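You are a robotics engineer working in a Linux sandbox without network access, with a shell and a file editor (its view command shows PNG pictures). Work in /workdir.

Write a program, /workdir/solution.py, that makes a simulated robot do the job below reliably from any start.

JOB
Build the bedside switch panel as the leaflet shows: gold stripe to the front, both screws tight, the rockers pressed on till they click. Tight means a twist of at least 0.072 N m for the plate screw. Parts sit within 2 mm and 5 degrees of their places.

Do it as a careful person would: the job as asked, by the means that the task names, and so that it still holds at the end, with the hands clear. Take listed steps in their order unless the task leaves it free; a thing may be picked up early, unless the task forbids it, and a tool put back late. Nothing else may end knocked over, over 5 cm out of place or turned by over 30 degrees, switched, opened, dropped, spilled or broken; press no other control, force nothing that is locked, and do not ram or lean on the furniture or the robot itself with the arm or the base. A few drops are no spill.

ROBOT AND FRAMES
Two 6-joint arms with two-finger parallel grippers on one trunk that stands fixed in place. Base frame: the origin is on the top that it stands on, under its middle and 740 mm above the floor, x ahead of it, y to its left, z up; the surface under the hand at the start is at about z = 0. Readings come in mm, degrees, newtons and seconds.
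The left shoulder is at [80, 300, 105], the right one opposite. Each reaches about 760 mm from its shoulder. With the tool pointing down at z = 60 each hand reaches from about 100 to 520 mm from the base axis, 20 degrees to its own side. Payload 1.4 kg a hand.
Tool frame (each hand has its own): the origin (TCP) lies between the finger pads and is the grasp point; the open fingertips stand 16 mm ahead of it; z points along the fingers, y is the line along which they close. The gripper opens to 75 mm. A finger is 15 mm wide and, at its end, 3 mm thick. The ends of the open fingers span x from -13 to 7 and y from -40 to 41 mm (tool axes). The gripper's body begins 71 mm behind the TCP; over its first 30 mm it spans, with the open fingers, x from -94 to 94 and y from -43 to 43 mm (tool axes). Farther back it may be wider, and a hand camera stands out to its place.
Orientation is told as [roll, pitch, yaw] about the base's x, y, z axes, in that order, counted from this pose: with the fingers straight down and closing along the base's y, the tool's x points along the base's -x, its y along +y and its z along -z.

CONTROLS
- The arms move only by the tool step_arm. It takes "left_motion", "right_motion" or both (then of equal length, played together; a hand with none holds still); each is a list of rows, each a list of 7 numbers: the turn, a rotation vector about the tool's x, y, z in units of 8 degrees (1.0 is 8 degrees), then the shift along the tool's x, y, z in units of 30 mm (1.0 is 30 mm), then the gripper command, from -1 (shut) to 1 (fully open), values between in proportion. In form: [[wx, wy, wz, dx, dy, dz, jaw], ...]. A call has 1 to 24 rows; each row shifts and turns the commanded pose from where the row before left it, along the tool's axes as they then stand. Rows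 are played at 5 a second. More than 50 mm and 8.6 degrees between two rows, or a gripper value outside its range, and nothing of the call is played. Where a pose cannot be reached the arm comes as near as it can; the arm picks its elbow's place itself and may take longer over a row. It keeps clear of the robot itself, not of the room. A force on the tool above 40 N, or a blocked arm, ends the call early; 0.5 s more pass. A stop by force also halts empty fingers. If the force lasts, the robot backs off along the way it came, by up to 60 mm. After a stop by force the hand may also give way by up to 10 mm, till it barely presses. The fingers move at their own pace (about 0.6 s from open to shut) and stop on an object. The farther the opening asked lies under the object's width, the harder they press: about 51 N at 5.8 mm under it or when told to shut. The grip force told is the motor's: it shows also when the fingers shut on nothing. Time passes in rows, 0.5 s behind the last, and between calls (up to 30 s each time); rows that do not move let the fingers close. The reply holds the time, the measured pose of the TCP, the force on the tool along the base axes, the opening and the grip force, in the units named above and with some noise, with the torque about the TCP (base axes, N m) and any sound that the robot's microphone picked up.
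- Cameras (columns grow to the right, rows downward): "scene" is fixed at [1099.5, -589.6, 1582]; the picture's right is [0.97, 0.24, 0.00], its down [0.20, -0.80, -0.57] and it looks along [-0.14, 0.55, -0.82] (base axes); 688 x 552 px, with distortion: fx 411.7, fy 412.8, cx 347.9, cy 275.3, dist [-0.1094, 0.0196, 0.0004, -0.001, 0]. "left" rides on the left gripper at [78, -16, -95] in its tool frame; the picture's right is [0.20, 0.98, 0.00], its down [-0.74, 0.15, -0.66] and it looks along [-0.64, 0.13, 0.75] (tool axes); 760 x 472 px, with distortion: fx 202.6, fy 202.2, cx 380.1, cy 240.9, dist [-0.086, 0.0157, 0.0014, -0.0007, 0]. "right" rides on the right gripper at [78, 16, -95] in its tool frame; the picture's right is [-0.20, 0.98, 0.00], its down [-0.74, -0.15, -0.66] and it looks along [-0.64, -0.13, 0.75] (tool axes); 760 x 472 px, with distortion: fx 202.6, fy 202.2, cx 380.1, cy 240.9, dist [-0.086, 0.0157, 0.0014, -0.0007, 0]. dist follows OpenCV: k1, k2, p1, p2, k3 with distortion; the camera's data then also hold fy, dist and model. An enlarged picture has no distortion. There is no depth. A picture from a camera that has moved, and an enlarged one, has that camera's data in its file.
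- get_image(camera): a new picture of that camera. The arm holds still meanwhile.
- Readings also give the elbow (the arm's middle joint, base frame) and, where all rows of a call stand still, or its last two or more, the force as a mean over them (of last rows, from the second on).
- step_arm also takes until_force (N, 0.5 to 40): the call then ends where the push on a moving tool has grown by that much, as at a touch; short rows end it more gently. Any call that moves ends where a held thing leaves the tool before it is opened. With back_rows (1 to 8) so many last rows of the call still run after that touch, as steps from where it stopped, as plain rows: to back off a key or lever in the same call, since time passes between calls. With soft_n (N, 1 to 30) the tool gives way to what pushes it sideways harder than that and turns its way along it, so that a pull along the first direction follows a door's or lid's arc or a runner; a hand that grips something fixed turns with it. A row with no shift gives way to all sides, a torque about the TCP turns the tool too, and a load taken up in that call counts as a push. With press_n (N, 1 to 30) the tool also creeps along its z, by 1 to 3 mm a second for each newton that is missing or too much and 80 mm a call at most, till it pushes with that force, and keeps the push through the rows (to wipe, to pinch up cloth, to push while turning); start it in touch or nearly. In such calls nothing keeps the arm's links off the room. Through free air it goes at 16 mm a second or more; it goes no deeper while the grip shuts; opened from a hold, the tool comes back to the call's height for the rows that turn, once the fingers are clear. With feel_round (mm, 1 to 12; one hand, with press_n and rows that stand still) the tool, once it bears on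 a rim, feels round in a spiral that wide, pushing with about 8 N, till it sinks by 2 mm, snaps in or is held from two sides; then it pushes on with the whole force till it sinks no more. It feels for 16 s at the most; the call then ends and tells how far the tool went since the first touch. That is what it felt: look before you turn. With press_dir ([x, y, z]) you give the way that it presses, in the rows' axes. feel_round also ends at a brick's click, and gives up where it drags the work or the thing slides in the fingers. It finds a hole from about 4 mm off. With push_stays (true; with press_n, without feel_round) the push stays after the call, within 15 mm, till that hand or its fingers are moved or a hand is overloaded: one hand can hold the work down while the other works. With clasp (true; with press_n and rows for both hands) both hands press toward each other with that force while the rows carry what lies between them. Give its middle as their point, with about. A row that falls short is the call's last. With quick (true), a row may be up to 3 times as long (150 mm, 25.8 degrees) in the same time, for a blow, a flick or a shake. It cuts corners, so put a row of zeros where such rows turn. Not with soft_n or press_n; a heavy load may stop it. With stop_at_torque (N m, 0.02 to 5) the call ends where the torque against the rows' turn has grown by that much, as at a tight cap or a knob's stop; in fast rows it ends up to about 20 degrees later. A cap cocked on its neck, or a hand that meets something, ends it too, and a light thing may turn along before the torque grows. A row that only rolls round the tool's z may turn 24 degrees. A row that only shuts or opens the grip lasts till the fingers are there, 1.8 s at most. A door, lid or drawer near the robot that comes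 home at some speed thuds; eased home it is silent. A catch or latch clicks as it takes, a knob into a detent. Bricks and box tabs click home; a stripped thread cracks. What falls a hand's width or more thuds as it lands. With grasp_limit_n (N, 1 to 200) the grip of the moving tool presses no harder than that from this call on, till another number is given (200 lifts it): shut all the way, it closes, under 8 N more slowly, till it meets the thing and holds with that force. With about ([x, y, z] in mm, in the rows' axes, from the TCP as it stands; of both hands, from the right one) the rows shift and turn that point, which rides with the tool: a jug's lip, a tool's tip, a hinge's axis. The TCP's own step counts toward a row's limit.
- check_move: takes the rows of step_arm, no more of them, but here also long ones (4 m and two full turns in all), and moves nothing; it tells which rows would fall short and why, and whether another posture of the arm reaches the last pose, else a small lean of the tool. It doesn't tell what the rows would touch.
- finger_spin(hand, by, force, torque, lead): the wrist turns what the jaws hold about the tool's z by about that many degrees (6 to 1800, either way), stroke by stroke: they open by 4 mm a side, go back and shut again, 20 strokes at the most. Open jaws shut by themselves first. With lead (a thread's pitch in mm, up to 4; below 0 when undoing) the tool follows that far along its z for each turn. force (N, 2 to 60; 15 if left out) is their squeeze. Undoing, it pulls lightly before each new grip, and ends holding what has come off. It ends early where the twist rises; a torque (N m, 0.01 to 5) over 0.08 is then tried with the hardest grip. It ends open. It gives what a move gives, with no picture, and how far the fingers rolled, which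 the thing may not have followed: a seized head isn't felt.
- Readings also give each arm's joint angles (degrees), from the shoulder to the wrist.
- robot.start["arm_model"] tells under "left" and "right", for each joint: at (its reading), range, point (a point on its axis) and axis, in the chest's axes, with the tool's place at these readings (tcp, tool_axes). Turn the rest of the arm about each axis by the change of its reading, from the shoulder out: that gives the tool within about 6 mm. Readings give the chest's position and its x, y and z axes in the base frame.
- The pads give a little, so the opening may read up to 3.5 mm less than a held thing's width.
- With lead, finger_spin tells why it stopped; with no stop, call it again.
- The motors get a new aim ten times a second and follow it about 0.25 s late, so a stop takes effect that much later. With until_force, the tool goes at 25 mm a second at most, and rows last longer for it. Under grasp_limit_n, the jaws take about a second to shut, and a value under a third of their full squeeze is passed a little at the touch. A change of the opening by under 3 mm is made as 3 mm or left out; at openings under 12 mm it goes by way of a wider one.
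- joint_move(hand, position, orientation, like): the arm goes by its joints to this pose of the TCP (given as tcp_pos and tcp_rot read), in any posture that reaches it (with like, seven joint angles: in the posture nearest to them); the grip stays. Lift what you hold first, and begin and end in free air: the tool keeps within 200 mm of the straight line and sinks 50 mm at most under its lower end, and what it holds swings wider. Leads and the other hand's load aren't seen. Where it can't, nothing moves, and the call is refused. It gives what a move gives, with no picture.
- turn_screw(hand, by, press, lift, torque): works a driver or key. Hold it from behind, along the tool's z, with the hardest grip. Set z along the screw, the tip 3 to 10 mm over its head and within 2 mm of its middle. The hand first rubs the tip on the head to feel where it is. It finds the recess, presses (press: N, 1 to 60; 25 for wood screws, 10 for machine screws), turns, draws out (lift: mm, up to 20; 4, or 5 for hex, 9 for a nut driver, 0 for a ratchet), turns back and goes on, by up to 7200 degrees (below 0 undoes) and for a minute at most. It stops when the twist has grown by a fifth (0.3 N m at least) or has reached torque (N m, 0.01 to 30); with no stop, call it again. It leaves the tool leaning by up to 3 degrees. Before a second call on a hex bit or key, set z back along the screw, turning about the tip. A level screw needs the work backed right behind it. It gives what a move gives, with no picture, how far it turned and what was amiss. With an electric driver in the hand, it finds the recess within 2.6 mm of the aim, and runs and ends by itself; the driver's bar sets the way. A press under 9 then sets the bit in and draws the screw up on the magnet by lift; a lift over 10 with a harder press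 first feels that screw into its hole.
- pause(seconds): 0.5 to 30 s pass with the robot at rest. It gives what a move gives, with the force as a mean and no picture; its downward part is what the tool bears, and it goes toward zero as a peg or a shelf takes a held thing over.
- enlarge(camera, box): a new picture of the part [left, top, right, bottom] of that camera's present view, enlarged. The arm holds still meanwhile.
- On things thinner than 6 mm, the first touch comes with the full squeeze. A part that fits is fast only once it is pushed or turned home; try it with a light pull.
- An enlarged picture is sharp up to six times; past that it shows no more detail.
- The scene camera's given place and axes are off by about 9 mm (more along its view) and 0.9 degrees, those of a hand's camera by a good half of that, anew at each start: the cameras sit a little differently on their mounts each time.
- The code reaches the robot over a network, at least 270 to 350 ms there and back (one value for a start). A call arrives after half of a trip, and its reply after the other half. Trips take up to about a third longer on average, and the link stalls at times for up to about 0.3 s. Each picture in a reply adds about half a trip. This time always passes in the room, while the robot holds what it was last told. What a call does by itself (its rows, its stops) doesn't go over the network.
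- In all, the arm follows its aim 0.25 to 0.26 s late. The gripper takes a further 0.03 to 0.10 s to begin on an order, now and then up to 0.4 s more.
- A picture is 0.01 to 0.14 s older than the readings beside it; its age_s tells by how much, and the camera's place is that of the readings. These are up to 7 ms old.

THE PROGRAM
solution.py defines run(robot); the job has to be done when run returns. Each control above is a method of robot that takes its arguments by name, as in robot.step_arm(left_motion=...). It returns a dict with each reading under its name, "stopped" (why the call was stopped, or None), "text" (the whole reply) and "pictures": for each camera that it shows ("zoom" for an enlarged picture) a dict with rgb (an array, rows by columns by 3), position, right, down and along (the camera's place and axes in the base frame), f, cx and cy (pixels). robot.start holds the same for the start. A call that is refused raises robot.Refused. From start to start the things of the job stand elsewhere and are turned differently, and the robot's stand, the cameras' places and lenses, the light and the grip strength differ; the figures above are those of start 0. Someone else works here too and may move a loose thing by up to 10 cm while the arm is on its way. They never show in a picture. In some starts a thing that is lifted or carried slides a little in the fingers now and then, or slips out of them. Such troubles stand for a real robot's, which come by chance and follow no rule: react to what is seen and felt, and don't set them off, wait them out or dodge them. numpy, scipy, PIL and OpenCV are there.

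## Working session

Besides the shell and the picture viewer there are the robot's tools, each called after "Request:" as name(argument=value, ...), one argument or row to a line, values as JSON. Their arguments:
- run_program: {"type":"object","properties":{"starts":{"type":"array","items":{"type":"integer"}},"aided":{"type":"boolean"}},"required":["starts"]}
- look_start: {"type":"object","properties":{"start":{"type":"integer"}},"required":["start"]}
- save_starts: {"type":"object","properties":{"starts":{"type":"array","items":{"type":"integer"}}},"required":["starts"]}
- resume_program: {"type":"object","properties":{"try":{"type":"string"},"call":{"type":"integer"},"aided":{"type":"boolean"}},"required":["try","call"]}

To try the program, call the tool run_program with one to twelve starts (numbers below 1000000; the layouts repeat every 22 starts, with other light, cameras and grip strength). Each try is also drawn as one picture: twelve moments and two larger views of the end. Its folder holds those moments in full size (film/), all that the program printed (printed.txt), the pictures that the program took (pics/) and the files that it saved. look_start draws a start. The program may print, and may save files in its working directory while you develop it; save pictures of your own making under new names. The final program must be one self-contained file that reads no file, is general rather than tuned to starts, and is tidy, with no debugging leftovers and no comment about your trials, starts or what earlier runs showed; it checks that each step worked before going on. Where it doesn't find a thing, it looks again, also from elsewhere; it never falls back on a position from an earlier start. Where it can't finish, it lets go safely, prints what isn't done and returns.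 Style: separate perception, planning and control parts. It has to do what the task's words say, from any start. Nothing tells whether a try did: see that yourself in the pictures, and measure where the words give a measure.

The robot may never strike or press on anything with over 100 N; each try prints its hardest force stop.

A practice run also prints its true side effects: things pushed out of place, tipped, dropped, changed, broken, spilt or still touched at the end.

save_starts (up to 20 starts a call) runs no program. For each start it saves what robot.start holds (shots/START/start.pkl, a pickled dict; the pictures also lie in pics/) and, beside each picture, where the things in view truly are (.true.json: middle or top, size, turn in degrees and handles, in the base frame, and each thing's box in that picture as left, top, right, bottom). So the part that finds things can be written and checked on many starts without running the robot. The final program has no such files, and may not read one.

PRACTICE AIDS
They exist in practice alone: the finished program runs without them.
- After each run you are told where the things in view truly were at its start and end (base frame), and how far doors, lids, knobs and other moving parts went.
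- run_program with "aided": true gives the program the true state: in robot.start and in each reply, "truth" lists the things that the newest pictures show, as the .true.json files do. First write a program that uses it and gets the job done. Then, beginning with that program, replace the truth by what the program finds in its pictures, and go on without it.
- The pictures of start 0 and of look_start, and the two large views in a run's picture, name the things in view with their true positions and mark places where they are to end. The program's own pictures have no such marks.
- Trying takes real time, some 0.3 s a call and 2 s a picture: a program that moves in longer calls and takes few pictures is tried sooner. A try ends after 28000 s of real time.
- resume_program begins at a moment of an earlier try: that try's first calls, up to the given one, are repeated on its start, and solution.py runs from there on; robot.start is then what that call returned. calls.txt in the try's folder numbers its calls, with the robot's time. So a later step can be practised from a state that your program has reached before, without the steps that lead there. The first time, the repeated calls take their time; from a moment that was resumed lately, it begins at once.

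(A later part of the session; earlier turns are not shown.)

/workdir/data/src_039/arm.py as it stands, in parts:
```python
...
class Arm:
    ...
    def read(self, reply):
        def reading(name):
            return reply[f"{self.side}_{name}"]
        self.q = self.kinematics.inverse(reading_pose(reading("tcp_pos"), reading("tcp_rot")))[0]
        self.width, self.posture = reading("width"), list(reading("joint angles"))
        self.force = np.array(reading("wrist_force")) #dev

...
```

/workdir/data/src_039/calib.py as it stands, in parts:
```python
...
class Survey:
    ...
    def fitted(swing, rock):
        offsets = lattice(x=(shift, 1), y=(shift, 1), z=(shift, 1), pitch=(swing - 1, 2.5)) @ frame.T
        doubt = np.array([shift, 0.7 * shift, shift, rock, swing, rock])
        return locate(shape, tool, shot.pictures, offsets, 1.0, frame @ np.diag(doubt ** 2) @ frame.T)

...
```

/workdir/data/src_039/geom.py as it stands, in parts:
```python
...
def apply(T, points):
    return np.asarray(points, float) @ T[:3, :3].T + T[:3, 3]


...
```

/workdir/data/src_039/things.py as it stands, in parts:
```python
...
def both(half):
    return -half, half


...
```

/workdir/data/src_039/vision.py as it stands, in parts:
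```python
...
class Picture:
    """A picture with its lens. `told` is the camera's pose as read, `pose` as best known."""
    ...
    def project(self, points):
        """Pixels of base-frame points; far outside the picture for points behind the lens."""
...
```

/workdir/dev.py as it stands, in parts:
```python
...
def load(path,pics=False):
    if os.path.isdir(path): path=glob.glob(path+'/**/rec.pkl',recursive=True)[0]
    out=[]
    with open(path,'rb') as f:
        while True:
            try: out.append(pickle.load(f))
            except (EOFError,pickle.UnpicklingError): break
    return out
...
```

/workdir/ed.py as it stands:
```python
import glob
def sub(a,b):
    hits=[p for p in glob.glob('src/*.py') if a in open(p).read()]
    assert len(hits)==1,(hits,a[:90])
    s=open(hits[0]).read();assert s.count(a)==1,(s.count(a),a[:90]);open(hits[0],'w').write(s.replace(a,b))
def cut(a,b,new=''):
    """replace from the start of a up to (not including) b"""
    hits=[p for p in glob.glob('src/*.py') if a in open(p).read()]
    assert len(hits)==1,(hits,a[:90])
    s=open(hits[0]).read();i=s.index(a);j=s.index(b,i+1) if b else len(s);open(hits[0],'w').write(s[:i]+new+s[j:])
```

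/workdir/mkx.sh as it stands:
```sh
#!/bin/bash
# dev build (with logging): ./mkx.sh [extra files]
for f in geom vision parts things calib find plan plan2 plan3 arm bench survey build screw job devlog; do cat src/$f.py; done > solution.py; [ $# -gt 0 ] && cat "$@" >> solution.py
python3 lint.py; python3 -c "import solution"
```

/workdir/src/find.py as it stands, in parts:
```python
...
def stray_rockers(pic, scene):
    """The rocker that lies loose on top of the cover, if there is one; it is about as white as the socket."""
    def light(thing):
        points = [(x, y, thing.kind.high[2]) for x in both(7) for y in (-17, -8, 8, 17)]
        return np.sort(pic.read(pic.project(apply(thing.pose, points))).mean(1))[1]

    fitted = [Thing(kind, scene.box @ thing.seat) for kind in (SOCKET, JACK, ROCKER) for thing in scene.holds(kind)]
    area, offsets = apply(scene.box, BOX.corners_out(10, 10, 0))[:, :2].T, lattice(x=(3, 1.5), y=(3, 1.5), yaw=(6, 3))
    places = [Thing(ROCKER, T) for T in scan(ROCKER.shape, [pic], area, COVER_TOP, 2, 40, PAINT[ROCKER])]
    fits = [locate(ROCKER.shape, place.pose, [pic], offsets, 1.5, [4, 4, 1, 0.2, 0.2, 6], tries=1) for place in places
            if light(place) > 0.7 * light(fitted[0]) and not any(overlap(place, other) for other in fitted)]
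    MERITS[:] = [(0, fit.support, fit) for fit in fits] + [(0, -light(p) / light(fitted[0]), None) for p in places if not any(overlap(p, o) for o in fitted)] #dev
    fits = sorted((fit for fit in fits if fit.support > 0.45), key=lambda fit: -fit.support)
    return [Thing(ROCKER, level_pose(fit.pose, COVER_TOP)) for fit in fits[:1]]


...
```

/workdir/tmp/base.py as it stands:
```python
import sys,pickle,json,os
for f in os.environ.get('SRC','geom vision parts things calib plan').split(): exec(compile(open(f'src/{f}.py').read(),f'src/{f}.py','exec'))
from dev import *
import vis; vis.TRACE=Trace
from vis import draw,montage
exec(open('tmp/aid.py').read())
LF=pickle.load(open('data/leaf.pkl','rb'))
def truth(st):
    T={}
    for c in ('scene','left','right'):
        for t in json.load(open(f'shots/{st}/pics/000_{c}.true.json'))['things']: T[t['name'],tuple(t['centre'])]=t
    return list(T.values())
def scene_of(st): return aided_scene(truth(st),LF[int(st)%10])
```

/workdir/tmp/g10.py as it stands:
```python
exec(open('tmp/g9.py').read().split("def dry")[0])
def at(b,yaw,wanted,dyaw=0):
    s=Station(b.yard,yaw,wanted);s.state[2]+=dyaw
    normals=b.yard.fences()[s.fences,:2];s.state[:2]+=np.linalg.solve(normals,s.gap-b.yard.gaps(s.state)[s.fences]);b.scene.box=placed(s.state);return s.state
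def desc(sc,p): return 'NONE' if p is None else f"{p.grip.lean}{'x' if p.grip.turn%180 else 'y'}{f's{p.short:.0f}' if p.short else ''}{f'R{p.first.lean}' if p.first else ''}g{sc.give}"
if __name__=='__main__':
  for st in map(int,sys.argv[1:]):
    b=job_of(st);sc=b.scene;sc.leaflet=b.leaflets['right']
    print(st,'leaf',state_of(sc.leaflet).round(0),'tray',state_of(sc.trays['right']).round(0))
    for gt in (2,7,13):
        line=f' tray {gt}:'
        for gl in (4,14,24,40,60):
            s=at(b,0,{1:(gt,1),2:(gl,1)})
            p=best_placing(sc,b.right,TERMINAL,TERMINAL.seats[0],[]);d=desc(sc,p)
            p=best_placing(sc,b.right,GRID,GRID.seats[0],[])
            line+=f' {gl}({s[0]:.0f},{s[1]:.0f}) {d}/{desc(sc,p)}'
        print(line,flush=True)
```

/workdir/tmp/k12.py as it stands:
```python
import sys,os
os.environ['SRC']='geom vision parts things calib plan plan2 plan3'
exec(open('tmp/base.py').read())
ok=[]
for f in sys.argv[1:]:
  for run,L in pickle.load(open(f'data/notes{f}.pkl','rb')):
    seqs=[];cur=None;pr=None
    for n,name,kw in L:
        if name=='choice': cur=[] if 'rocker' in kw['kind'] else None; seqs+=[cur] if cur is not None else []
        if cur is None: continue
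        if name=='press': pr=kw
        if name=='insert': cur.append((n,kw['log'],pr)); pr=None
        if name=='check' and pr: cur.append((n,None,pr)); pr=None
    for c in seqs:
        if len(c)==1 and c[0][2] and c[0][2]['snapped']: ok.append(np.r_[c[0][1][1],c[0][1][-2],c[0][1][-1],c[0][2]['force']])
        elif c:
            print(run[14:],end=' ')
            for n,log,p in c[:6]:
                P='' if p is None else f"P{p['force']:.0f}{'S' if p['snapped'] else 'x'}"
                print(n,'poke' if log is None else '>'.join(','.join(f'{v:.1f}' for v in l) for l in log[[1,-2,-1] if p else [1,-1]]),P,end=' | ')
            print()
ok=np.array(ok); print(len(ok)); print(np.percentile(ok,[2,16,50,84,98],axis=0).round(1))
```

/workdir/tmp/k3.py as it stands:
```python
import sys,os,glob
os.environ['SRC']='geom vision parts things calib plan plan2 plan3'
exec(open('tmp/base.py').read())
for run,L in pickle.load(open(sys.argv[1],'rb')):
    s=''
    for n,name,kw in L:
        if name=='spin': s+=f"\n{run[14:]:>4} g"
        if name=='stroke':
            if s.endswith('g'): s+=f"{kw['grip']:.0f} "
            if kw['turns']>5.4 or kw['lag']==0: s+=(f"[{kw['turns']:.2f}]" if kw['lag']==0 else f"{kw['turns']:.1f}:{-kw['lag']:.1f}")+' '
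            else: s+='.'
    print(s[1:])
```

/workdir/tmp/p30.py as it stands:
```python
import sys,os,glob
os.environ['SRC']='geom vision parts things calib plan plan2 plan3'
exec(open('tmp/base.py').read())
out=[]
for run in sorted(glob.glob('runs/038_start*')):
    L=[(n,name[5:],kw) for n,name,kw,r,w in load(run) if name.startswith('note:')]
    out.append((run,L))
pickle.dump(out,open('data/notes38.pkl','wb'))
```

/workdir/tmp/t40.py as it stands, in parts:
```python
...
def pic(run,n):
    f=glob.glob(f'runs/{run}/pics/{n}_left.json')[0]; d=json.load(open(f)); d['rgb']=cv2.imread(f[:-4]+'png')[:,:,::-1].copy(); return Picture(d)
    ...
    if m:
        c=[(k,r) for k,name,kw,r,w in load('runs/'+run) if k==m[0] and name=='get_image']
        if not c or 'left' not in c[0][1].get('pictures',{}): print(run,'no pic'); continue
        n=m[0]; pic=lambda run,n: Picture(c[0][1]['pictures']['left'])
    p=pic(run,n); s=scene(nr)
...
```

```bash
cd /workdir && ./py - <<'E'
from ed import *
sub('''for x in both(7) for y in (-17, -8, 8, 17)]
        return np.sort(pic.read(pic.project(apply(thing.pose, points))).mean(1))[1]''','''for x in (-7, 0, 7) for y in range(-15, 16, 5)]
        return np.percentile(pic.read(pic.project(apply(thing.pose, points))).min(1), 15)''')
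sub("if light(place) > 0.7 * light(fitted[0])","if light(place) > 0.75 * light(fitted[0])")
s=open('tmp/t40.py').read()
s=s.replace('''        c=[(k,r) for k,name,kw,r,w in load('runs/'+run) if k==m[0] and name=='get_image']
        if not c or 'left' not in c[0][1].get('pictures',{}): print(run,'no pic'); continue
        n=m[0]; pic=lambda run,n: Picture(c[0][1]['pictures']['left'])''','''        c=[int(os.path.basename(f).split('_')[0]) for f in glob.glob(f'runs/{run}/pics/*_left.json')]
        c=[k for k in c if k>=m[0]]
        if not c: continue
        n=min(c)''')
open('tmp/t40.py','w').write(s)
E
./py tmp/t40.py 2>&1 | tail -17 | cut -c1-200
```

```text
1236 0.7 [(array([395.,  76.,  55.]), -3)] [0.57, 0.4] [-1.01 -1.01 -0.59 -0.56 -0.56] 0.2
1263 0.68 [(array([394.,  74.,  55.]), -3)] [0.59, 0.59] [-1.   -1.   -0.66 -0.59 -0.56] 0.2
1374 0.7 [(array([395.,  50.,  55.]), -8)] [0.58] [-1.01 -0.63 -0.6  -0.59 -0.5 ] 0.1
1387 0.72 [(array([395.,  50.,  55.]), -7)] [0.59] [-1.   -0.61 -0.52 -0.36 -0.34] 0.1
758 0.24 [] [0.24] [-0.91 -0.6  -0.59 -0.58 -0.57] 0.0
877 0.3 [] [] [-0.39 -0.34 -0.32 -0.31 -0.3 ] 0.1
744 0.22 [] [0.28, 0.22, 0.28] [-1.1  -0.99 -0.78 -0.73 -0.64] 0.1
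1042 0.61 [] [] [-0.72 -0.72 -0.72 -0.71 -0.71] 0.0
792 0.34 [] [] [-0.67 -0.61 -0.57 -0.52 -0.5 ] 0.1
787 0.25 [] [0.41, 0.3] [-0.91 -0.79 -0.42 -0.4  -0.39] 0.1
806 0.24 [] [0.38, 0.37] [-0.96 -0.85 -0.73 -0.72 -0.71] 0.1
787 0.18 [] [0.33, 0.38] [-0.96 -0.79 -0.62 -0.59 -0.57] 0.1
762 0.32 [(array([354., -16.,  55.]), -3)] [0.43, 0.4, 0.38, 0.42, 0.36, 0.43, 0.3, 0.38, 0.32, 0.41, 0.32, 0.38, 0.33, 0.35, 0.36, 0.38, 0.37, 0.34, 0.35, 0.28, 0.36, 0.35, 0.37, 0.33, 0.38, 0.29, 0.
801 0.37 [] [] [-0.7  -0.4  -0.37 -0.35 -0.34] 0.1
935 0.65 [(array([472., 107.,  55.]), 7)] [0.7] [-0.95 -0.74 -0.73 -0.73 -0.72] 0.1
735 0.2 [(array([416.,  26.,  55.]), -14)] [0.51, 0.5, 0.36, 0.48, 0.5, 0.29, 0.42, 0.51, 0.49, 0.37, 0.35, 0.46, 0.3, 0.3, 0.28, 0.36, 0.28, 0.27, 0.29] [-3.4  -3.32 -3.29 -2.65 -1.96] 0.3
```

```bash
cd /workdir && ./mkx.sh >/dev/null 2>&1; (timeout 500 ./py tmp/mock.py 12 5 0.12 2>&1 | tail -12 | cut -c1-230 > tmp/o1.txt &  timeout 500 ./py tmp/mock.py 18 7 0.0 2>&1 | tail -4 | cut -c1-300 > tmp/o2.txt; wait); cat tmp/o1.txt tmp/o2.txt
```

```text
te586 so611 658 cover plate: the right arm was blocked
674 cover plate: the right arm was blocked
729 cover plate: the cover plate is not in the hand
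co815 sc992 1023 screw: the left arm was blocked
sc1212 sw1243 1251 switch rocker: the switch rocker is not in the hand
1255 switch rocker: the left arm was blocked
sw1299 1312 switch rocker: the switch rocker is not in the hand
1342 switch rocker: the box is not where it was
1370 switch rocker: the switch rocker is not in the hand
1377 switch rocker: the left arm was blocked
sw1421 sw1450 sw1476 
left 0 calls 1480 rows 9213 {'box': 42, 'find': 40, 'stock': 20, 'slide': 4, 'drag': 11, 'choice': 25, 'sight': 40, 'land': 89, 'held': 82, 'seat': 67, 'insert': 17, 'check': 33, 'facing': 7, 'misgrip': 8, 'spin': 2, 'screwpick': 
te58 gr83 sw150 sw171 sw208 sw244 sw268 te292 so316 co386 sc558 sc742 sw773 sw799 sw828 sw857 sw883 
left 0 calls 887 rows 5552 {'box': 15, 'slide': 4, 'find': 8, 'stock': 4, 'drag': 5, 'choice': 15, 'sight': 21, 'land': 57, 'held': 53, 'seat': 47, 'insert': 17, 'check': 28, 'facing': 3, 'spin': 2, 'screwpick': 2, 'stroke': 33, 'push': 5, 'press': 5} 100s
```

```bash
cd /workdir && ./py - <<'E'
from ed import *
sub("if light(place) > 0.75 * light(fitted[0])","if light(place) > 0.85 * light(fitted[0])")
E
./py montage.py tmp/m1.png 2 520 $(ls runs/038_start*/pics/935_left.png | head -2); ./mkx.sh >/dev/null 2>&1; cat mkx.sh | head; cat src/devlog.py | grep -n "1500"; rm -rf data/src_040; cp -r src data/src_040
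```

```text
#!/bin/bash
# dev build (with logging): ./mkx.sh [extra files]
for f in geom vision parts things calib find plan plan2 plan3 arm bench survey build screw job devlog; do cat src/$f.py; done > solution.py; [ $# -gt 0 ] && cat "$@" >> solution.py
python3 lint.py; python3 -c "import solution"
18:            if self.n > 1500: print('CAP'); raise KeyboardInterrupt
```

View /workdir/tmp/m1.png

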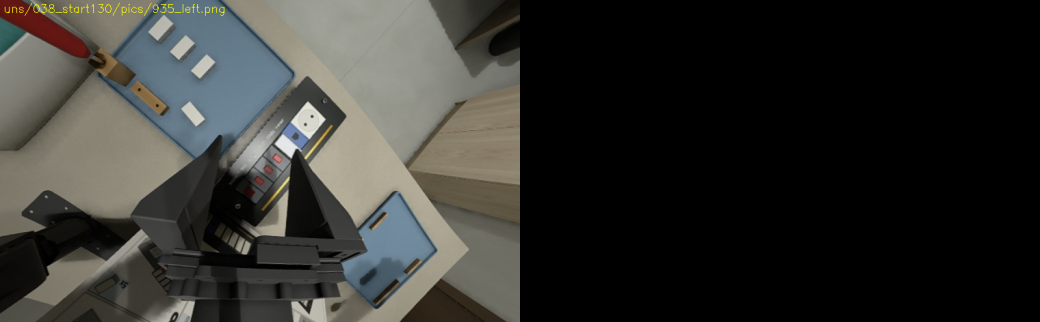

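Request:
run_program(
  starts=[133,134,137,140,143,144,145,149,150,152,153,173],
)

```text
start 133: the program ran to its end; ended at 2184 s after 968 calls; force stops 0; side effects: none; picture: runs/040_start133/film.png
truly, at the start (base frame, mm): wall box middle [504.0, 17.0, 24.0], turned 52.0 degrees; grid frame middle [515.0, -316.0, 17.0], turned 90.0 degrees; switch module middle [563.0, 211.0, 19.0], turned 90.0 degrees; switch module middle [563.0, 263.0, 19.0], turned 90.0 degrees; cover plate middle [403.0, -316.0, 18.0], turned 90.0 degrees; switch module middle [563.0, 315.0, 19.0], turned 90.0 degrees; switch module middle [581.0, 418.0, 19.0], turned -30.0 degrees; switch module middle [469.0, 481.0, 15.0], turned -89.0 degrees; terminal block middle [580.0, -316.0, 14.0], turned 90.0 degrees; telephone jack module middle [400.0, 207.0, 17.0], turned 90.0 degrees; socket module middle [400.0, 270.0, 17.0], turned 90.0 degrees; switch rocker middle [487.0, 211.0, 10.0], turned 90.0 degrees; switch rocker middle [487.0, 419.0, 10.0], turned 90.0 degrees; switch rocker middle [487.0, 263.0, 10.0], turned 90.0 degrees; switch rocker middle [471.0, 308.0, 10.0], turned 59.0 degrees; switch rocker middle [487.0, 367.0, 10.0], turned 90.0 degrees
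truly, at the end (base frame, mm): wall box middle [457.0, 96.0, 24.0], turned -1.0 degrees; switch module middle [371.0, 96.0, 44.0], turned -1.0 degrees; switch module middle [396.0, 96.0, 44.0], turned 179.0 degrees; cover plate middle [458.0, 95.0, 51.0], turned -1.0 degrees; switch module middle [421.0, 96.0, 44.0], turned 179.0 degrees; switch module middle [446.0, 95.0, 44.0], turned -1.0 degrees; switch module middle [470.0, 95.0, 44.0], turned -1.0 degrees; telephone jack module middle [495.0, 95.0, 42.0], turned -1.0 degrees; socket module middle [532.0, 94.0, 42.0], turned -1.0 degrees; switch rocker middle [470.0, 95.0, 61.0], turned 179.0 degrees; switch rocker middle [371.0, 96.0, 61.0], turned 180.0 degrees; switch rocker middle [446.0, 95.0, 61.0], turned 179.0 degrees; switch rocker middle [421.0, 96.0, 61.0], turned -1.0 degrees; switch rocker middle [396.0, 96.0, 61.0], turned -1.0 degrees; plate screw middle [337.0, 98.0, 46.0], turned -167.0 degrees; plate screw middle [577.0, 94.0, 46.0], turned 46.0 degrees
te108 gr131 sw199 sw238 sw279 sw315 sw336 te360 so384 co462 sc623 sc831 sw854 sw883 sw910 sw938 sw964 The panel is built.

start 134: the program ran to its end; ended at 2794 s after 1222 calls; force stops 1, the hardest at 40 N; side effects: none; picture: runs/040_start134/film.png
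truly, at the start (base frame, mm): wall box middle [475.0, 24.0, 24.0], turned 21.0 degrees; grid frame middle [512.0, -336.0, 17.0], turned 88.0 degrees; switch module middle [563.0, 211.0, 19.0], turned 90.0 degrees; switch module middle [563.0, 263.0, 19.0], turned 90.0 degrees; cover plate middle [400.0, -332.0, 18.0], turned 88.0 degrees; switch module middle [563.0, 315.0, 19.0], turned 90.0 degrees; switch module middle [563.0, 367.0, 19.0], turned 90.0 degrees; switch module middle [563.0, 419.0, 19.0], turned 90.0 degrees; terminal block middle [577.0, -338.0, 14.0], turned 88.0 degrees; telephone jack module middle [400.0, 207.0, 17.0], turned 90.0 degrees; socket module middle [400.0, 270.0, 17.0], turned 90.0 degrees; switch rocker middle [487.0, 211.0, 10.0], turned 90.0 degrees; switch rocker middle [487.0, 419.0, 10.0], turned 90.0 degrees; switch rocker middle [487.0, 263.0, 10.0], turned 90.0 degrees; switch rocker middle [487.0, 315.0, 10.0], turned 90.0 degrees; switch rocker middle [487.0, 367.0, 10.0], turned 90.0 degrees
truly, at the end (base frame, mm): wall box middle [491.0, 113.0, 24.0], turned 0.0 degrees; switch module middle [404.0, 113.0, 44.0], turned 0.0 degrees; switch module middle [429.0, 113.0, 44.0], turned 0.0 degrees; cover plate middle [492.0, 113.0, 51.0], turned -1.0 degrees; switch module middle [454.0, 113.0, 44.0], turned 180.0 degrees; switch module middle [479.0, 113.0, 44.0], turned 180.0 degrees; switch module middle [503.0, 113.0, 44.0], turned -180.0 degrees; telephone jack module middle [529.0, 113.0, 42.0], turned 0.0 degrees; socket module middle [566.0, 113.0, 42.0], turned 0.0 degrees; switch rocker middle [503.0, 113.0, 61.0], turned 0.0 degrees; switch rocker middle [404.0, 113.0, 61.0], turned 180.0 degrees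; switch rocker middle [479.0, 113.0, 61.0], turned 179.0 degrees; switch rocker middle [454.0, 113.0, 61.0], turned 179.0 degrees; switch rocker middle [429.0, 113.0, 61.0], turned 0.0 degrees; plate screw middle [371.0, 113.0, 46.0], turned 166.0 degrees; plate screw middle [611.0, 113.0, 46.0], turned 21.0 degrees
te88 gr112 sw229 sw277 sw313 sw350 sw396 te437 453 socket module: the left arm stopped in row 16 (left hand): the arm was blocked (upper arm on something outside); the commanded pose is now the measured one
so506 co614 sc790 sc982 sw1026 sw1056 sw1108 sw1136 sw1163 The panel is built.

start 137: the program ran to its end; ended at 2453 s after 1113 calls; force stops 0; side effects: none; picture: runs/040_start137/film.png
truly, at the start (base frame, mm): wall box middle [498.0, 24.0, 24.0], turned -7.0 degrees; grid frame middle [517.0, -328.0, 17.0], turned 90.0 degrees; switch module middle [563.0, 211.0, 19.0], turned 90.0 degrees; switch module middle [480.0, 484.0, 15.0], turned 176.0 degrees; cover plate middle [405.0, -328.0, 18.0], turned 90.0 degrees; switch module middle [538.0, 488.0, 15.0], turned 52.0 degrees; switch module middle [578.0, 306.0, 19.0], turned -137.0 degrees; switch module middle [563.0, 419.0, 19.0], turned 90.0 degrees; terminal block middle [582.0, -328.0, 14.0], turned 90.0 degrees; telephone jack module middle [400.0, 207.0, 17.0], turned 90.0 degrees; socket module middle [400.0, 270.0, 17.0], turned 90.0 degrees; switch rocker middle [487.0, 211.0, 10.0], turned 90.0 degrees; switch rocker middle [487.0, 419.0, 10.0], turned 90.0 degrees; switch rocker middle [487.0, 263.0, 10.0], turned 90.0 degrees; switch rocker middle [487.0, 315.0, 10.0], turned 90.0 degrees; switch rocker middle [487.0, 367.0, 10.0], turned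 90.0 degrees
truly, at the end (base frame, mm): wall box middle [461.0, 90.0, 24.0], turned -5.0 degrees; grid frame middle [462.0, 90.0, 43.0], turned -5.0 degrees; switch module middle [375.0, 98.0, 44.0], turned -5.0 degrees; switch module middle [450.0, 91.0, 44.0], turned 175.0 degrees; cover plate middle [463.0, 90.0, 51.0], turned -5.0 degrees; switch module middle [475.0, 89.0, 44.0], turned -5.0 degrees; switch module middle [400.0, 95.0, 44.0], turned 175.0 degrees; switch module middle [425.0, 93.0, 44.0], turned 175.0 degrees; telephone jack module middle [500.0, 87.0, 42.0], turned -5.0 degrees; socket module middle [537.0, 83.0, 42.0], turned -5.0 degrees; switch rocker middle [475.0, 89.0, 61.0], turned 175.0 degrees; switch rocker middle [375.0, 98.0, 61.0], turned 175.0 degrees; switch rocker middle [450.0, 91.0, 61.0], turned 175.0 degrees; switch rocker middle [425.0, 93.0, 61.0], turned 175.0 degrees; switch rocker middle [400.0, 95.0, 61.0], turned 175.0 degrees; plate screw middle [342.0, 101.0, 46.0], turned 179.0 degrees
te112 gr144 sw216 sw277 sw331 sw355 sw409 te433 so469 co543 sc771 sc963 sw998 sw1029 sw1057 sw1083 sw1109 The panel is built.

start 140: the program ran to its end; ended at 2549 s after 1111 calls; force stops 0; side effects: none; picture: runs/040_start140/film.png
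truly, at the start (base frame, mm): wall box middle [498.0, -27.0, 24.0], turned -7.0 degrees; grid frame middle [508.0, -298.0, 17.0], turned 95.0 degrees; switch module middle [563.0, 211.0, 19.0], turned 90.0 degrees; switch module middle [563.0, 263.0, 19.0], turned 90.0 degrees; cover plate middle [396.0, -307.0, 18.0], turned 95.0 degrees; switch module middle [563.0, 315.0, 19.0], turned 90.0 degrees; switch module middle [528.0, 482.0, 15.0], turned -87.0 degrees; switch module middle [581.0, 380.0, 19.0], turned 91.0 degrees; terminal block middle [572.0, -292.0, 14.0], turned 95.0 degrees; telephone jack module middle [400.0, 207.0, 17.0], turned 90.0 degrees; socket module middle [400.0, 270.0, 17.0], turned 90.0 degrees; switch rocker middle [487.0, 211.0, 10.0], turned 90.0 degrees; switch rocker middle [487.0, 419.0, 10.0], turned 90.0 degrees; switch rocker middle [487.0, 263.0, 10.0], turned 90.0 degrees; switch rocker middle [487.0, 315.0, 10.0], turned 90.0 degrees; switch rocker middle [487.0, 367.0, 10.0], turned 90.0 degrees
truly, at the end (base frame, mm): wall box middle [508.0, 72.0, 24.0], turned 7.0 degrees; switch module middle [422.0, 60.0, 44.0], turned 7.0 degrees; switch module middle [447.0, 64.0, 44.0], turned -173.0 degrees; cover plate middle [509.0, 72.0, 51.0], turned 7.0 degrees; switch module middle [472.0, 67.0, 44.0], turned -173.0 degrees; switch module middle [521.0, 73.0, 44.0], turned 7.0 degrees; switch module middle [496.0, 70.0, 44.0], turned -173.0 degrees; telephone jack module middle [546.0, 76.0, 42.0], turned 7.0 degrees; socket module middle [583.0, 81.0, 42.0], turned 7.0 degrees; switch rocker middle [521.0, 73.0, 61.0], turned 8.0 degrees; switch rocker middle [422.0, 60.0, 61.0], turned -173.0 degrees; switch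 rocker middle [496.0, 70.0, 61.0], turned 7.0 degrees; switch rocker middle [472.0, 67.0, 61.0], turned 7.0 degrees; switch rocker middle [447.0, 64.0, 61.0], turned -173.0 degrees; plate screw middle [389.0, 57.0, 46.0], turned -173.0 degrees; plate screw middle [627.0, 88.0, 46.0], turned 65.0 degrees
te86 gr119 sw189 sw244 sw285 sw326 sw361 te387 so441 co521 sc685 759 screw: the screws' block is not where it was
sc946 sw979 sw1004 sw1033 sw1059 sw1086 The panel is built.

start 143: the program ran to its end; ended at 2577 s after 1118 calls; force stops 0; side effects: none; picture: runs/040_start143/film.png
truly, at the start (base frame, mm): wall box middle [492.0, 5.0, 24.0], turned 91.0 degrees; grid frame middle [513.0, -298.0, 17.0], turned 87.0 degrees; switch module middle [563.0, 211.0, 19.0], turned 90.0 degrees; switch module middle [563.0, 263.0, 19.0], turned 90.0 degrees; cover plate middle [401.0, -292.0, 18.0], turned 87.0 degrees; switch module middle [563.0, 315.0, 19.0], turned 90.0 degrees; switch module middle [469.0, 483.0, 15.0], turned -20.0 degrees; switch module middle [591.0, 482.0, 15.0], turned 110.0 degrees; terminal block middle [578.0, -301.0, 14.0], turned 87.0 degrees; telephone jack module middle [400.0, 207.0, 17.0], turned 90.0 degrees; socket module middle [400.0, 270.0, 17.0], turned 90.0 degrees; switch rocker middle [487.0, 211.0, 10.0], turned 90.0 degrees; switch rocker middle [487.0, 419.0, 10.0], turned 90.0 degrees; switch rocker middle [487.0, 263.0, 10.0], turned 90.0 degrees; switch rocker middle [487.0, 315.0, 10.0], turned 90.0 degrees; switch rocker middle [487.0, 367.0, 10.0], turned 90.0 degrees
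truly, at the end (base frame, mm): wall box middle [481.0, 99.0, 24.0], turned -2.0 degrees; switch module middle [394.0, 101.0, 44.0], turned -2.0 degrees; switch module middle [419.0, 101.0, 44.0], turned 178.0 degrees; cover plate middle [482.0, 99.0, 51.0], turned -2.0 degrees; switch module middle [444.0, 99.0, 44.0], turned 178.0 degrees; switch module middle [494.0, 98.0, 44.0], turned -2.0 degrees; switch module middle [469.0, 99.0, 44.0], turned 178.0 degrees; telephone jack module middle [519.0, 97.0, 42.0], turned -2.0 degrees; socket module middle [556.0, 96.0, 42.0], turned -2.0 degrees; switch rocker middle [494.0, 98.0, 61.0], turned -2.0 degrees; switch rocker middle [394.0, 101.0, 61.0], turned 179.0 degrees; switch rocker middle [469.0, 99.0, 61.0], turned -2.0 degrees; switch rocker middle [444.0, 99.0, 61.0], turned -2.0 degrees; switch rocker middle [419.0, 101.0, 61.0], turned 179.0 degrees; plate screw middle [361.0, 103.0, 46.0], turned -159.0 degrees; plate screw middle [601.0, 96.0, 46.0], turned 37.0 degrees
te72 gr104 sw173 177 switch module: the switch module is not where it was
sw232 sw284 sw325 sw355 te385 so425 co515 sc692 sc935 sw963 sw990 sw1021 sw1063 sw1093 The panel is built.

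start 144: the program ran to its end; ended at 2469 s after 1076 calls; force stops 0; side effects: none; picture: runs/040_start144/film.png
truly, at the start (base frame, mm): wall box middle [511.0, 18.0, 24.0], turned 96.0 degrees; grid frame middle [519.0, -303.0, 17.0], turned 81.0 degrees; switch module middle [563.0, 211.0, 19.0], turned 90.0 degrees; switch module middle [563.0, 263.0, 19.0], turned 90.0 degrees; cover plate middle [408.0, -286.0, 18.0], turned 81.0 degrees; switch module middle [508.0, 477.0, 15.0], turned 51.0 degrees; switch module middle [563.0, 367.0, 19.0], turned 90.0 degrees; switch module middle [604.0, 488.0, 15.0], turned -14.0 degrees; terminal block middle [583.0, -313.0, 14.0], turned 81.0 degrees; telephone jack module middle [400.0, 207.0, 17.0], turned 90.0 degrees; socket module middle [400.0, 270.0, 17.0], turned 90.0 degrees; switch rocker middle [487.0, 211.0, 10.0], turned 90.0 degrees; switch rocker middle [487.0, 419.0, 10.0], turned 90.0 degrees; switch rocker middle [487.0, 263.0, 10.0], turned 90.0 degrees; switch rocker middle [487.0, 315.0, 10.0], turned 90.0 degrees; switch rocker middle [498.0, 363.0, 10.0], turned 114.0 degrees
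truly, at the end (base frame, mm): wall box middle [496.0, 105.0, 24.0], turned 0.0 degrees; grid frame middle [497.0, 104.0, 43.0], turned 0.0 degrees; switch module middle [409.0, 104.0, 44.0], turned 0.0 degrees; switch module middle [434.0, 104.0, 44.0], turned -180.0 degrees; cover plate middle [496.0, 104.0, 51.0], turned 0.0 degrees; switch module middle [484.0, 104.0, 44.0], turned 0.0 degrees; switch module middle [460.0, 104.0, 44.0], turned -180.0 degrees; switch module middle [509.0, 104.0, 44.0], turned 0.0 degrees; telephone jack module middle [534.0, 104.0, 42.0], turned 0.0 degrees; socket module middle [572.0, 104.0, 42.0], turned 0.0 degrees; switch rocker middle [509.0, 104.0, 61.0], turned -1.0 degrees; switch rocker middle [409.0, 104.0, 61.0], turned 0.0 degrees; switch rocker middle [484.0, 104.0, 61.0], turned 0.0 degrees; switch rocker middle [460.0, 104.0, 61.0], turned -180.0 degrees; switch rocker middle [434.0, 104.0, 61.0], turned -180.0 degrees; plate screw middle [376.0, 104.0, 46.0], turned -167.0 degrees
te110 gr140 sw215 sw258 sw301 sw329 sw370 te396 so431 co504 sc679 sc874 sw953 sw984 sw1014 sw1047 sw1072 The panel is built.

start 145: the program ran to its end; ended at 2381 s after 1037 calls; force stops 0; side effects: none; picture: runs/040_start145/film.png
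truly, at the start (base frame, mm): wall box middle [478.0, -42.0, 24.0], turned 161.0 degrees; grid frame middle [518.0, -301.0, 17.0], turned 90.0 degrees; switch module middle [563.0, 211.0, 19.0], turned 90.0 degrees; switch module middle [563.0, 263.0, 19.0], turned 90.0 degrees; cover plate middle [406.0, -302.0, 18.0], turned 90.0 degrees; switch module middle [563.0, 315.0, 19.0], turned 90.0 degrees; switch module middle [563.0, 367.0, 19.0], turned 90.0 degrees; switch module middle [563.0, 419.0, 19.0], turned 90.0 degrees; terminal block middle [583.0, -301.0, 14.0], turned 90.0 degrees; telephone jack module middle [400.0, 207.0, 17.0], turned 90.0 degrees; socket module middle [400.0, 270.0, 17.0], turned 90.0 degrees; switch rocker middle [487.0, 211.0, 10.0], turned 90.0 degrees; switch rocker middle [487.0, 419.0, 10.0], turned 90.0 degrees; switch rocker middle [487.0, 263.0, 10.0], turned 90.0 degrees; switch rocker middle [487.0, 315.0, 10.0], turned 90.0 degrees; switch rocker middle [487.0, 367.0, 10.0], turned 90.0 degrees
truly, at the end (base frame, mm): wall box middle [466.0, 99.0, 24.0], turned 0.0 degrees; grid frame middle [467.0, 99.0, 43.0], turned 0.0 degrees; switch module middle [380.0, 98.0, 44.0], turned 0.0 degrees; switch module middle [405.0, 98.0, 44.0], turned -180.0 degrees; cover plate middle [467.0, 98.0, 51.0], turned 0.0 degrees; switch module middle [430.0, 98.0, 44.0], turned -180.0 degrees; switch module middle [455.0, 99.0, 44.0], turned -180.0 degrees; switch module middle [480.0, 99.0, 44.0], turned -180.0 degrees; telephone jack module middle [505.0, 99.0, 42.0], turned 0.0 degrees; socket module middle [542.0, 99.0, 42.0], turned 0.0 degrees; switch rocker middle [480.0, 99.0, 61.0], turned 180.0 degrees; switch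 rocker middle [380.0, 98.0, 61.0], turned -179.0 degrees; switch rocker middle [455.0, 99.0, 61.0], turned -180.0 degrees; switch rocker middle [430.0, 98.0, 61.0], turned -180.0 degrees; switch rocker middle [405.0, 98.0, 61.0], turned -179.0 degrees; plate screw middle [586.0, 100.0, 46.0], turned 112.0 degrees
te119 gr145 sw217 sw256 sw304 sw338 sw377 te401 so439 co513 sc667 sc856 sw929 sw955 sw980 sw1008 sw1033 The panel is built.

start 149: the program ran to its end; ended at 2370 s after 1065 calls; force stops 0; side effects: none; picture: runs/040_start149/film.png
truly, at the start (base frame, mm): wall box middle [510.0, -17.0, 24.0], turned 18.0 degrees; grid frame middle [521.0, -339.0, 17.0], turned 87.0 degrees; switch module middle [563.0, 161.0, 19.0], turned 90.0 degrees; switch module middle [563.0, 213.0, 19.0], turned 90.0 degrees; cover plate middle [409.0, -333.0, 18.0], turned 87.0 degrees; switch module middle [563.0, 265.0, 19.0], turned 90.0 degrees; switch module middle [563.0, 317.0, 19.0], turned 90.0 degrees; switch module middle [523.0, 435.0, 15.0], turned 93.0 degrees; terminal block middle [586.0, -342.0, 14.0], turned 87.0 degrees; telephone jack module middle [400.0, 157.0, 17.0], turned 90.0 degrees; socket module middle [400.0, 220.0, 17.0], turned 90.0 degrees; switch rocker middle [487.0, 161.0, 10.0], turned 90.0 degrees; switch rocker middle [487.0, 369.0, 10.0], turned 90.0 degrees; switch rocker middle [487.0, 213.0, 10.0], turned 90.0 degrees; switch rocker middle [487.0, 265.0, 10.0], turned 90.0 degrees; switch rocker middle [487.0, 317.0, 10.0], turned 90.0 degrees
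truly, at the end (base frame, mm): wall box middle [472.0, 56.0, 24.0], turned 0.0 degrees; switch module middle [385.0, 55.0, 44.0], turned 0.0 degrees; switch module middle [410.0, 55.0, 44.0], turned -180.0 degrees; cover plate middle [473.0, 56.0, 51.0], turned 1.0 degrees; switch module middle [435.0, 56.0, 44.0], turned -180.0 degrees; switch module middle [460.0, 55.0, 44.0], turned 0.0 degrees; switch module middle [485.0, 56.0, 44.0], turned 0.0 degrees; telephone jack module middle [510.0, 55.0, 42.0], turned 0.0 degrees; socket module middle [547.0, 56.0, 42.0], turned 0.0 degrees; switch rocker middle [485.0, 56.0, 61.0], turned -180.0 degrees; switch rocker middle [385.0, 55.0, 61.0], turned -179.0 degrees; switch rocker middle [460.0, 55.0, 61.0], turned 1.0 degrees; switch rocker middle [435.0, 56.0, 61.0], turned 1.0 degrees; switch rocker middle [410.0, 55.0, 61.0], turned -179.0 degrees; plate screw middle [592.0, 56.0, 46.0], turned 103.0 degrees; plate screw middle [352.0, 56.0, 46.0], turned 87.0 degrees
te109 gr147 sw223 sw269 sw312 sw338 sw369 te402 so428 co502 sc688 sc913 sw942 sw976 sw1005 sw1034 sw1061 The panel is built.

start 150: the program ran to its end; ended at 2529 s after 1130 calls; force stops 0; side effects: none; picture: runs/040_start150/film.png
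truly, at the start (base frame, mm): wall box middle [487.0, 13.0, 24.0], turned 47.0 degrees; grid frame middle [511.0, -316.0, 17.0], turned 84.0 degrees; switch module middle [608.0, 485.0, 15.0], turned -72.0 degrees; switch module middle [552.0, 213.0, 19.0], turned -5.0 degrees; cover plate middle [399.0, -306.0, 18.0], turned 84.0 degrees; switch module middle [555.0, 282.0, 19.0], turned -71.0 degrees; switch module middle [563.0, 367.0, 19.0], turned 90.0 degrees; switch module middle [509.0, 489.0, 15.0], turned -74.0 degrees; terminal block middle [576.0, -323.0, 14.0], turned 84.0 degrees; telephone jack module middle [400.0, 207.0, 17.0], turned 90.0 degrees; socket module middle [400.0, 270.0, 17.0], turned 90.0 degrees; switch rocker middle [487.0, 211.0, 10.0], turned 90.0 degrees; switch rocker middle [487.0, 419.0, 10.0], turned 90.0 degrees; switch rocker middle [487.0, 263.0, 10.0], turned 90.0 degrees; switch rocker middle [477.0, 313.0, 10.0], turned 73.0 degrees; switch rocker middle [487.0, 367.0, 10.0], turned 90.0 degrees
truly, at the end (base frame, mm): wall box middle [450.0, 93.0, 24.0], turned 3.0 degrees; switch module middle [439.0, 91.0, 44.0], turned 3.0 degrees; switch module middle [364.0, 87.0, 44.0], turned 3.0 degrees; cover plate middle [451.0, 91.0, 51.0], turned 3.0 degrees; switch module middle [389.0, 88.0, 44.0], turned -177.0 degrees; switch module middle [414.0, 90.0, 44.0], turned -177.0 degrees; switch module middle [464.0, 93.0, 44.0], turned -177.0 degrees; telephone jack module middle [488.0, 94.0, 42.0], turned 3.0 degrees; socket module middle [526.0, 96.0, 42.0], turned 3.0 degrees; switch rocker middle [464.0, 93.0, 61.0], turned -176.0 degrees; switch rocker middle [364.0, 87.0, 61.0], turned -177.0 degrees; switch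 rocker middle [439.0, 91.0, 61.0], turned 4.0 degrees; switch rocker middle [414.0, 90.0, 61.0], turned 3.0 degrees; switch rocker middle [389.0, 88.0, 61.0], turned -176.0 degrees; plate screw middle [331.0, 86.0, 46.0], turned 178.0 degrees; plate screw middle [570.0, 100.0, 46.0], turned 45.0 degrees
te92 gr125 sw236 sw262 sw298 sw344 sw370 te394 so420 co491 sc673 sc911 sw946 sw977 sw1065 sw1093 sw1126 The panel is built.

start 152: the program ran to its end; ended at 2555 s after 1195 calls; force stops 0; side effects: none; picture: runs/040_start152/film.png
truly, at the start (base frame, mm): wall box middle [482.0, -12.0, 24.0], turned -46.0 degrees; grid frame middle [511.0, -343.0, 17.0], turned 86.0 degrees; switch module middle [563.0, 211.0, 19.0], turned 90.0 degrees; switch module middle [563.0, 263.0, 19.0], turned 90.0 degrees; cover plate middle [399.0, -334.0, 18.0], turned 86.0 degrees; switch module middle [563.0, 315.0, 19.0], turned 90.0 degrees; switch module middle [563.0, 367.0, 19.0], turned 90.0 degrees; switch module middle [563.0, 419.0, 19.0], turned 90.0 degrees; terminal block middle [576.0, -348.0, 14.0], turned 86.0 degrees; telephone jack module middle [400.0, 207.0, 17.0], turned 90.0 degrees; socket module middle [400.0, 270.0, 17.0], turned 90.0 degrees; switch rocker middle [487.0, 211.0, 10.0], turned 90.0 degrees; switch rocker middle [487.0, 419.0, 10.0], turned 90.0 degrees; switch rocker middle [471.0, 257.0, 10.0], turned 179.0 degrees; switch rocker middle [487.0, 315.0, 10.0], turned 90.0 degrees; switch rocker middle [487.0, 367.0, 10.0], turned 90.0 degrees
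truly, at the end (base frame, mm): wall box middle [481.0, 96.0, 24.0], turned -2.0 degrees; switch module middle [395.0, 99.0, 44.0], turned -2.0 degrees; switch module middle [419.0, 98.0, 44.0], turned 178.0 degrees; cover plate middle [481.0, 96.0, 51.0], turned -2.0 degrees; switch module middle [445.0, 97.0, 44.0], turned 178.0 degrees; switch module middle [470.0, 96.0, 44.0], turned 178.0 degrees; switch module middle [494.0, 95.0, 44.0], turned 178.0 degrees; telephone jack module middle [519.0, 94.0, 42.0], turned -2.0 degrees; socket module middle [556.0, 92.0, 42.0], turned -2.0 degrees; switch rocker middle [494.0, 95.0, 61.0], turned -2.0 degrees; switch rocker middle [395.0, 99.0, 61.0], turned 178.0 degrees; switch rocker middle [470.0, 96.0, 61.0], turned 178.0 degrees; switch rocker middle [445.0, 97.0, 61.0], turned 178.0 degrees; switch rocker middle [419.0, 98.0, 61.0], turned 178.0 degrees; plate screw middle [361.0, 101.0, 46.0], turned 6.0 degrees; plate screw middle [601.0, 91.0, 46.0], turned -9.0 degrees
te95 gr125 sw220 sw254 sw293 sw336 sw379 te405 so431 co509 sc684 858 the screw does not find its hole
sc1041 sw1069 sw1094 sw1123 sw1163 sw1191 The panel is built.

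start 153: the program ran to its end; ended at 2426 s after 1079 calls; force stops 0; side effects: none; picture: runs/040_start153/film.png
truly, at the start (base frame, mm): wall box middle [453.0, 3.0, 24.0], turned -65.0 degrees; grid frame middle [507.0, -342.0, 17.0], turned 94.0 degrees; switch module middle [573.0, 218.0, 19.0], turned 85.0 degrees; switch module middle [563.0, 263.0, 19.0], turned 90.0 degrees; cover plate middle [396.0, -350.0, 18.0], turned 94.0 degrees; switch module middle [563.0, 315.0, 19.0], turned 90.0 degrees; switch module middle [553.0, 412.0, 19.0], turned -113.0 degrees; switch module middle [570.0, 487.0, 15.0], turned -142.0 degrees; terminal block middle [572.0, -337.0, 14.0], turned 94.0 degrees; telephone jack module middle [400.0, 207.0, 17.0], turned 90.0 degrees; socket module middle [400.0, 270.0, 17.0], turned 90.0 degrees; switch rocker middle [487.0, 211.0, 10.0], turned 90.0 degrees; switch rocker middle [487.0, 419.0, 10.0], turned 90.0 degrees; switch rocker middle [487.0, 263.0, 10.0], turned 90.0 degrees; switch rocker middle [487.0, 315.0, 10.0], turned 90.0 degrees; switch rocker middle [487.0, 367.0, 10.0], turned 90.0 degrees
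truly, at the end (base frame, mm): wall box middle [480.0, 88.0, 24.0], turned -7.0 degrees; grid frame middle [480.0, 88.0, 43.0], turned -7.0 degrees; switch module middle [394.0, 98.0, 44.0], turned -7.0 degrees; switch module middle [418.0, 95.0, 44.0], turned 173.0 degrees; cover plate middle [479.0, 88.0, 51.0], turned -7.0 degrees; switch module middle [443.0, 92.0, 44.0], turned 173.0 degrees; switch module middle [468.0, 90.0, 44.0], turned 173.0 degrees; switch module middle [493.0, 86.0, 44.0], turned 173.0 degrees; telephone jack module middle [517.0, 83.0, 42.0], turned -7.0 degrees; socket module middle [554.0, 79.0, 42.0], turned -7.0 degrees; switch rocker middle [493.0, 86.0, 61.0], turned -7.0 degrees; switch rocker middle [394.0, 98.0, 61.0], turned 173.0 degrees; switch rocker middle [468.0, 90.0, 61.0], turned 173.0 degrees; switch rocker middle [443.0, 92.0, 61.0], turned -7.0 degrees; switch rocker middle [418.0, 95.0, 61.0], turned 173.0 degrees; plate screw middle [599.0, 75.0, 46.0], turned 34.0 degrees
te94 gr118 sw201 sw242 sw287 sw311 sw350 te376 so414 co486 sc697 sc917 sw956 sw983 sw1009 sw1041 sw1075 The panel is built.

start 173: the program ran to its end; ended at 2403 s after 1065 calls; force stops 0; side effects: none; picture: runs/040_start173/film.png
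truly, at the start (base frame, mm): wall box middle [499.0, -36.0, 24.0], turned 155.0 degrees; grid frame middle [509.0, -301.0, 17.0], turned 92.0 degrees; switch module middle [562.0, 213.0, 19.0], turned 90.0 degrees; switch module middle [552.0, 416.0, 19.0], turned -104.0 degrees; cover plate middle [397.0, -305.0, 18.0], turned 92.0 degrees; switch module middle [561.0, 317.0, 19.0], turned 90.0 degrees; switch module middle [561.0, 369.0, 19.0], turned 90.0 degrees; switch module middle [556.0, 490.0, 15.0], turned -128.0 degrees; terminal block middle [574.0, -299.0, 14.0], turned 92.0 degrees; telephone jack module middle [399.0, 207.0, 17.0], turned 91.0 degrees; socket module middle [399.0, 270.0, 17.0], turned 90.0 degrees; switch rocker middle [486.0, 212.0, 10.0], turned 90.0 degrees; switch rocker middle [485.0, 420.0, 10.0], turned 90.0 degrees; switch rocker middle [472.0, 263.0, 10.0], turned 36.0 degrees; switch rocker middle [485.0, 316.0, 10.0], turned 90.0 degrees; switch rocker middle [485.0, 368.0, 10.0], turned 90.0 degrees
truly, at the end (base frame, mm): wall box middle [482.0, 97.0, 24.0], turned -6.0 degrees; grid frame middle [483.0, 96.0, 43.0], turned -6.0 degrees; switch module middle [396.0, 105.0, 44.0], turned -5.0 degrees; switch module middle [471.0, 97.0, 44.0], turned 174.0 degrees; cover plate middle [483.0, 96.0, 51.0], turned -6.0 degrees; switch module middle [421.0, 102.0, 44.0], turned 174.0 degrees; switch module middle [446.0, 100.0, 44.0], turned 174.0 degrees; switch module middle [495.0, 95.0, 44.0], turned 175.0 degrees; telephone jack module middle [520.0, 92.0, 42.0], turned -6.0 degrees; socket module middle [557.0, 88.0, 42.0], turned -6.0 degrees; switch rocker middle [495.0, 95.0, 61.0], turned 175.0 degrees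; switch rocker middle [396.0, 105.0, 61.0], turned 175.0 degrees; switch rocker middle [471.0, 97.0, 61.0], turned -5.0 degrees; switch rocker middle [446.0, 100.0, 61.0], turned 175.0 degrees; switch rocker middle [421.0, 102.0, 61.0], turned 175.0 degrees; plate screw middle [602.0, 85.0, 46.0], turned 65.0 degrees
te142 gr164 sw230 sw271 sw308 sw350 sw375 te405 so431 co506 sc662 sc900 sw931 sw960 sw987 sw1014 sw1040 The panel is built.
```

```bash
cd /workdir; sed -i 's/038_/040_/g; s/notes38/notes40/g' tmp/p30.py; ./py tmp/p30.py >/dev/null 2>&1; ./py tmp/k3.py data/notes40.pkl | sed 's/\.\{3,\}/../' | cut -c1-130; ./py tmp/k12.py 40 | cut -c1-400
```

```text
 133 g59 ..5.7:1.0 6.1:2.1 [6.18] 6.7:1.3 [6.66] [6.82] 
 133 g59 ..5.7:1.3 6.1:2.0 [6.19] [6.27] [6.35] 
 134 g53 ..5.8:0.7 6.1:1.6 6.5:1.5 6.8:1.2 7.2:1.5 7.6:1.7 
 134 g54 ..5.7:0.7 6.1:1.1 [6.19] 6.7:1.5 
 137 g59 ..5.7:0.7 6.1:1.1 [6.36] 6.8:1.2 [6.84] [6.84] 
 137 g59 ..5.6:1.4 6.1:2.0 6.6:2.2 
 140 g60 ..5.7:1.2 6.1:1.9 [6.26] 6.7:1.5 
 140 g
 140 g60 ..5.7:1.1 6.1:1.3 6.6:1.4 
 143 g52 ..5.6:1.3 6.1:1.4 [6.35] 6.8:1.1 7.3:1.8 [7.36] 
 143 g52 ..5.7:0.7 6.1:1.9 6.6:1.5 [6.66] 7.1:1.8 
 144 g56 ..5.6:1.4 6.1:1.5 [6.36] 6.8:1.7 [6.86] [6.89] 
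 144 g56 ..5.7:1.1 6.1:2.2 [6.26] 6.7:1.8 
 145 g50 ..5.6:1.2 6.1:1.9 6.6:1.9 
 145 g50 ..5.6:1.3 6.1:1.7 [6.56] 7.0:1.8 
 149 g57 ..5.6:1.1 6.1:2.1 [6.18] 6.7:1.6 [6.77] [6.86] 
 149 g57 ..5.7:1.3 6.1:1.8 6.6:1.3 [6.62] [6.62] 
 150 g57 ..5.6:1.5 6.1:2.0 [6.25] 6.7:1.3 [6.77] [6.83] 
 150 g57 ..5.6:1.4 6.1:2.0 [6.24] 6.7:1.9 7.2:1.4 [7.33] 7.8:1.9 
 152 g51 ..5.7:0.9 6.1:1.7 6.6:1.4 
 152 g51 ..5.7:0.9 6.1:0.7 6.6:1.4 7.1:1.5 
 153 g60 ..5.7:1.0 [6.05] 6.5:1.3 7.0:1.9 7.5:2.0 
 153 g60 ..5.7:1.3 [6.08] [6.10] [6.12] [6.14] 
 173 g53 ..5.7:0.8 6.1:1.9 6.6:1.8 
 173 g53 ..5.7:1.1 6.1:1.2 6.6:1.4 7.1:1.5 [7.10] 7.6:1.8 [7.60] [7.64] 
134 1076 -2.9,1.7,3.9>-1.2,-1.1,4.2  | 1086 -2.8,1.5,3.8>-1.3,-1.0,4.1  | 1105 -2.7,0.7,5.1>0.1,0.9,2.6>-2.6,-0.8,2.4 P27S | 
143 1047 -1.6,0.2,3.5>-1.2,-0.6,3.2  | 1060 -3.2,2.2,3.2>0.4,-1.1,0.9>-0.1,-1.2,-0.1 P15S | 
144 935 -3.1,2.4,2.6>-0.0,-0.9,2.4>-1.9,-0.6,3.0 P0x | 950 -3.1,0.3,4.2>-0.4,-0.5,1.8>-0.4,0.2,1.1 P18S | 
145 873 -0.9,0.6,3.3>6.5,-3.0,2.0  | 881 -0.8,0.5,6.3>4.1,-1.0,1.7  | 896 -0.9,0.1,2.9>-1.9,0.6,1.3>-2.0,0.5,0.2 P0x | 912 -1.8,-2.5,1.7>-2.0,-2.1,1.7>-2.3,-1.1,-0.7 P0x | 926 -1.4,0.8,2.4>0.6,1.6,-2.1>0.8,2.0,-2.2 P21S | 
150 1001 -1.6,1.3,4.9>-1.3,1.0,3.1  | 1022 -2.0,0.9,5.2>-1.2,1.1,2.6>-1.8,0.8,1.0 P0x | 1036 -2.1,-1.0,4.8>-0.3,-1.0,4.6  | 1048 -3.1,-0.6,4.1>-2.3,-0.4,4.7  | 1062 -2.4,1.3,4.7>-0.4,0.8,1.8>-0.9,-0.2,0.6 P21S | 
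152 1142 -0.7,1.7,3.5>-0.1,0.8,3.0  | 1160 -2.6,1.6,3.5>0.9,-1.2,0.6>0.6,-1.5,-0.3 P24S | 
153 940 -3.1,-0.4,3.2>-0.5,0.0,3.0  | 953 -2.4,1.0,4.7>1.2,-1.6,-0.2>1.4,-1.4,-0.4 P11S | 
53
[[-3.9  0.4  2.9 -0.9 -1.4 -0.2 -1.1 -1.3 -1.3 11. ]
 [-2.6  1.1  3.2  0.1 -0.7  0.2 -0.2 -0.9 -0.6 15. ]
 [-1.5  2.   3.8  0.8 -0.4  0.6  0.6 -0.3 -0.3 21. ]
 [-0.9  2.4  4.4  1.5  0.1  1.   1.3  0.5  0.4 24. ]
 [-0.2  2.7  5.4  2.1  0.4  1.6  2.3  0.9  1.2 27. ]]
```

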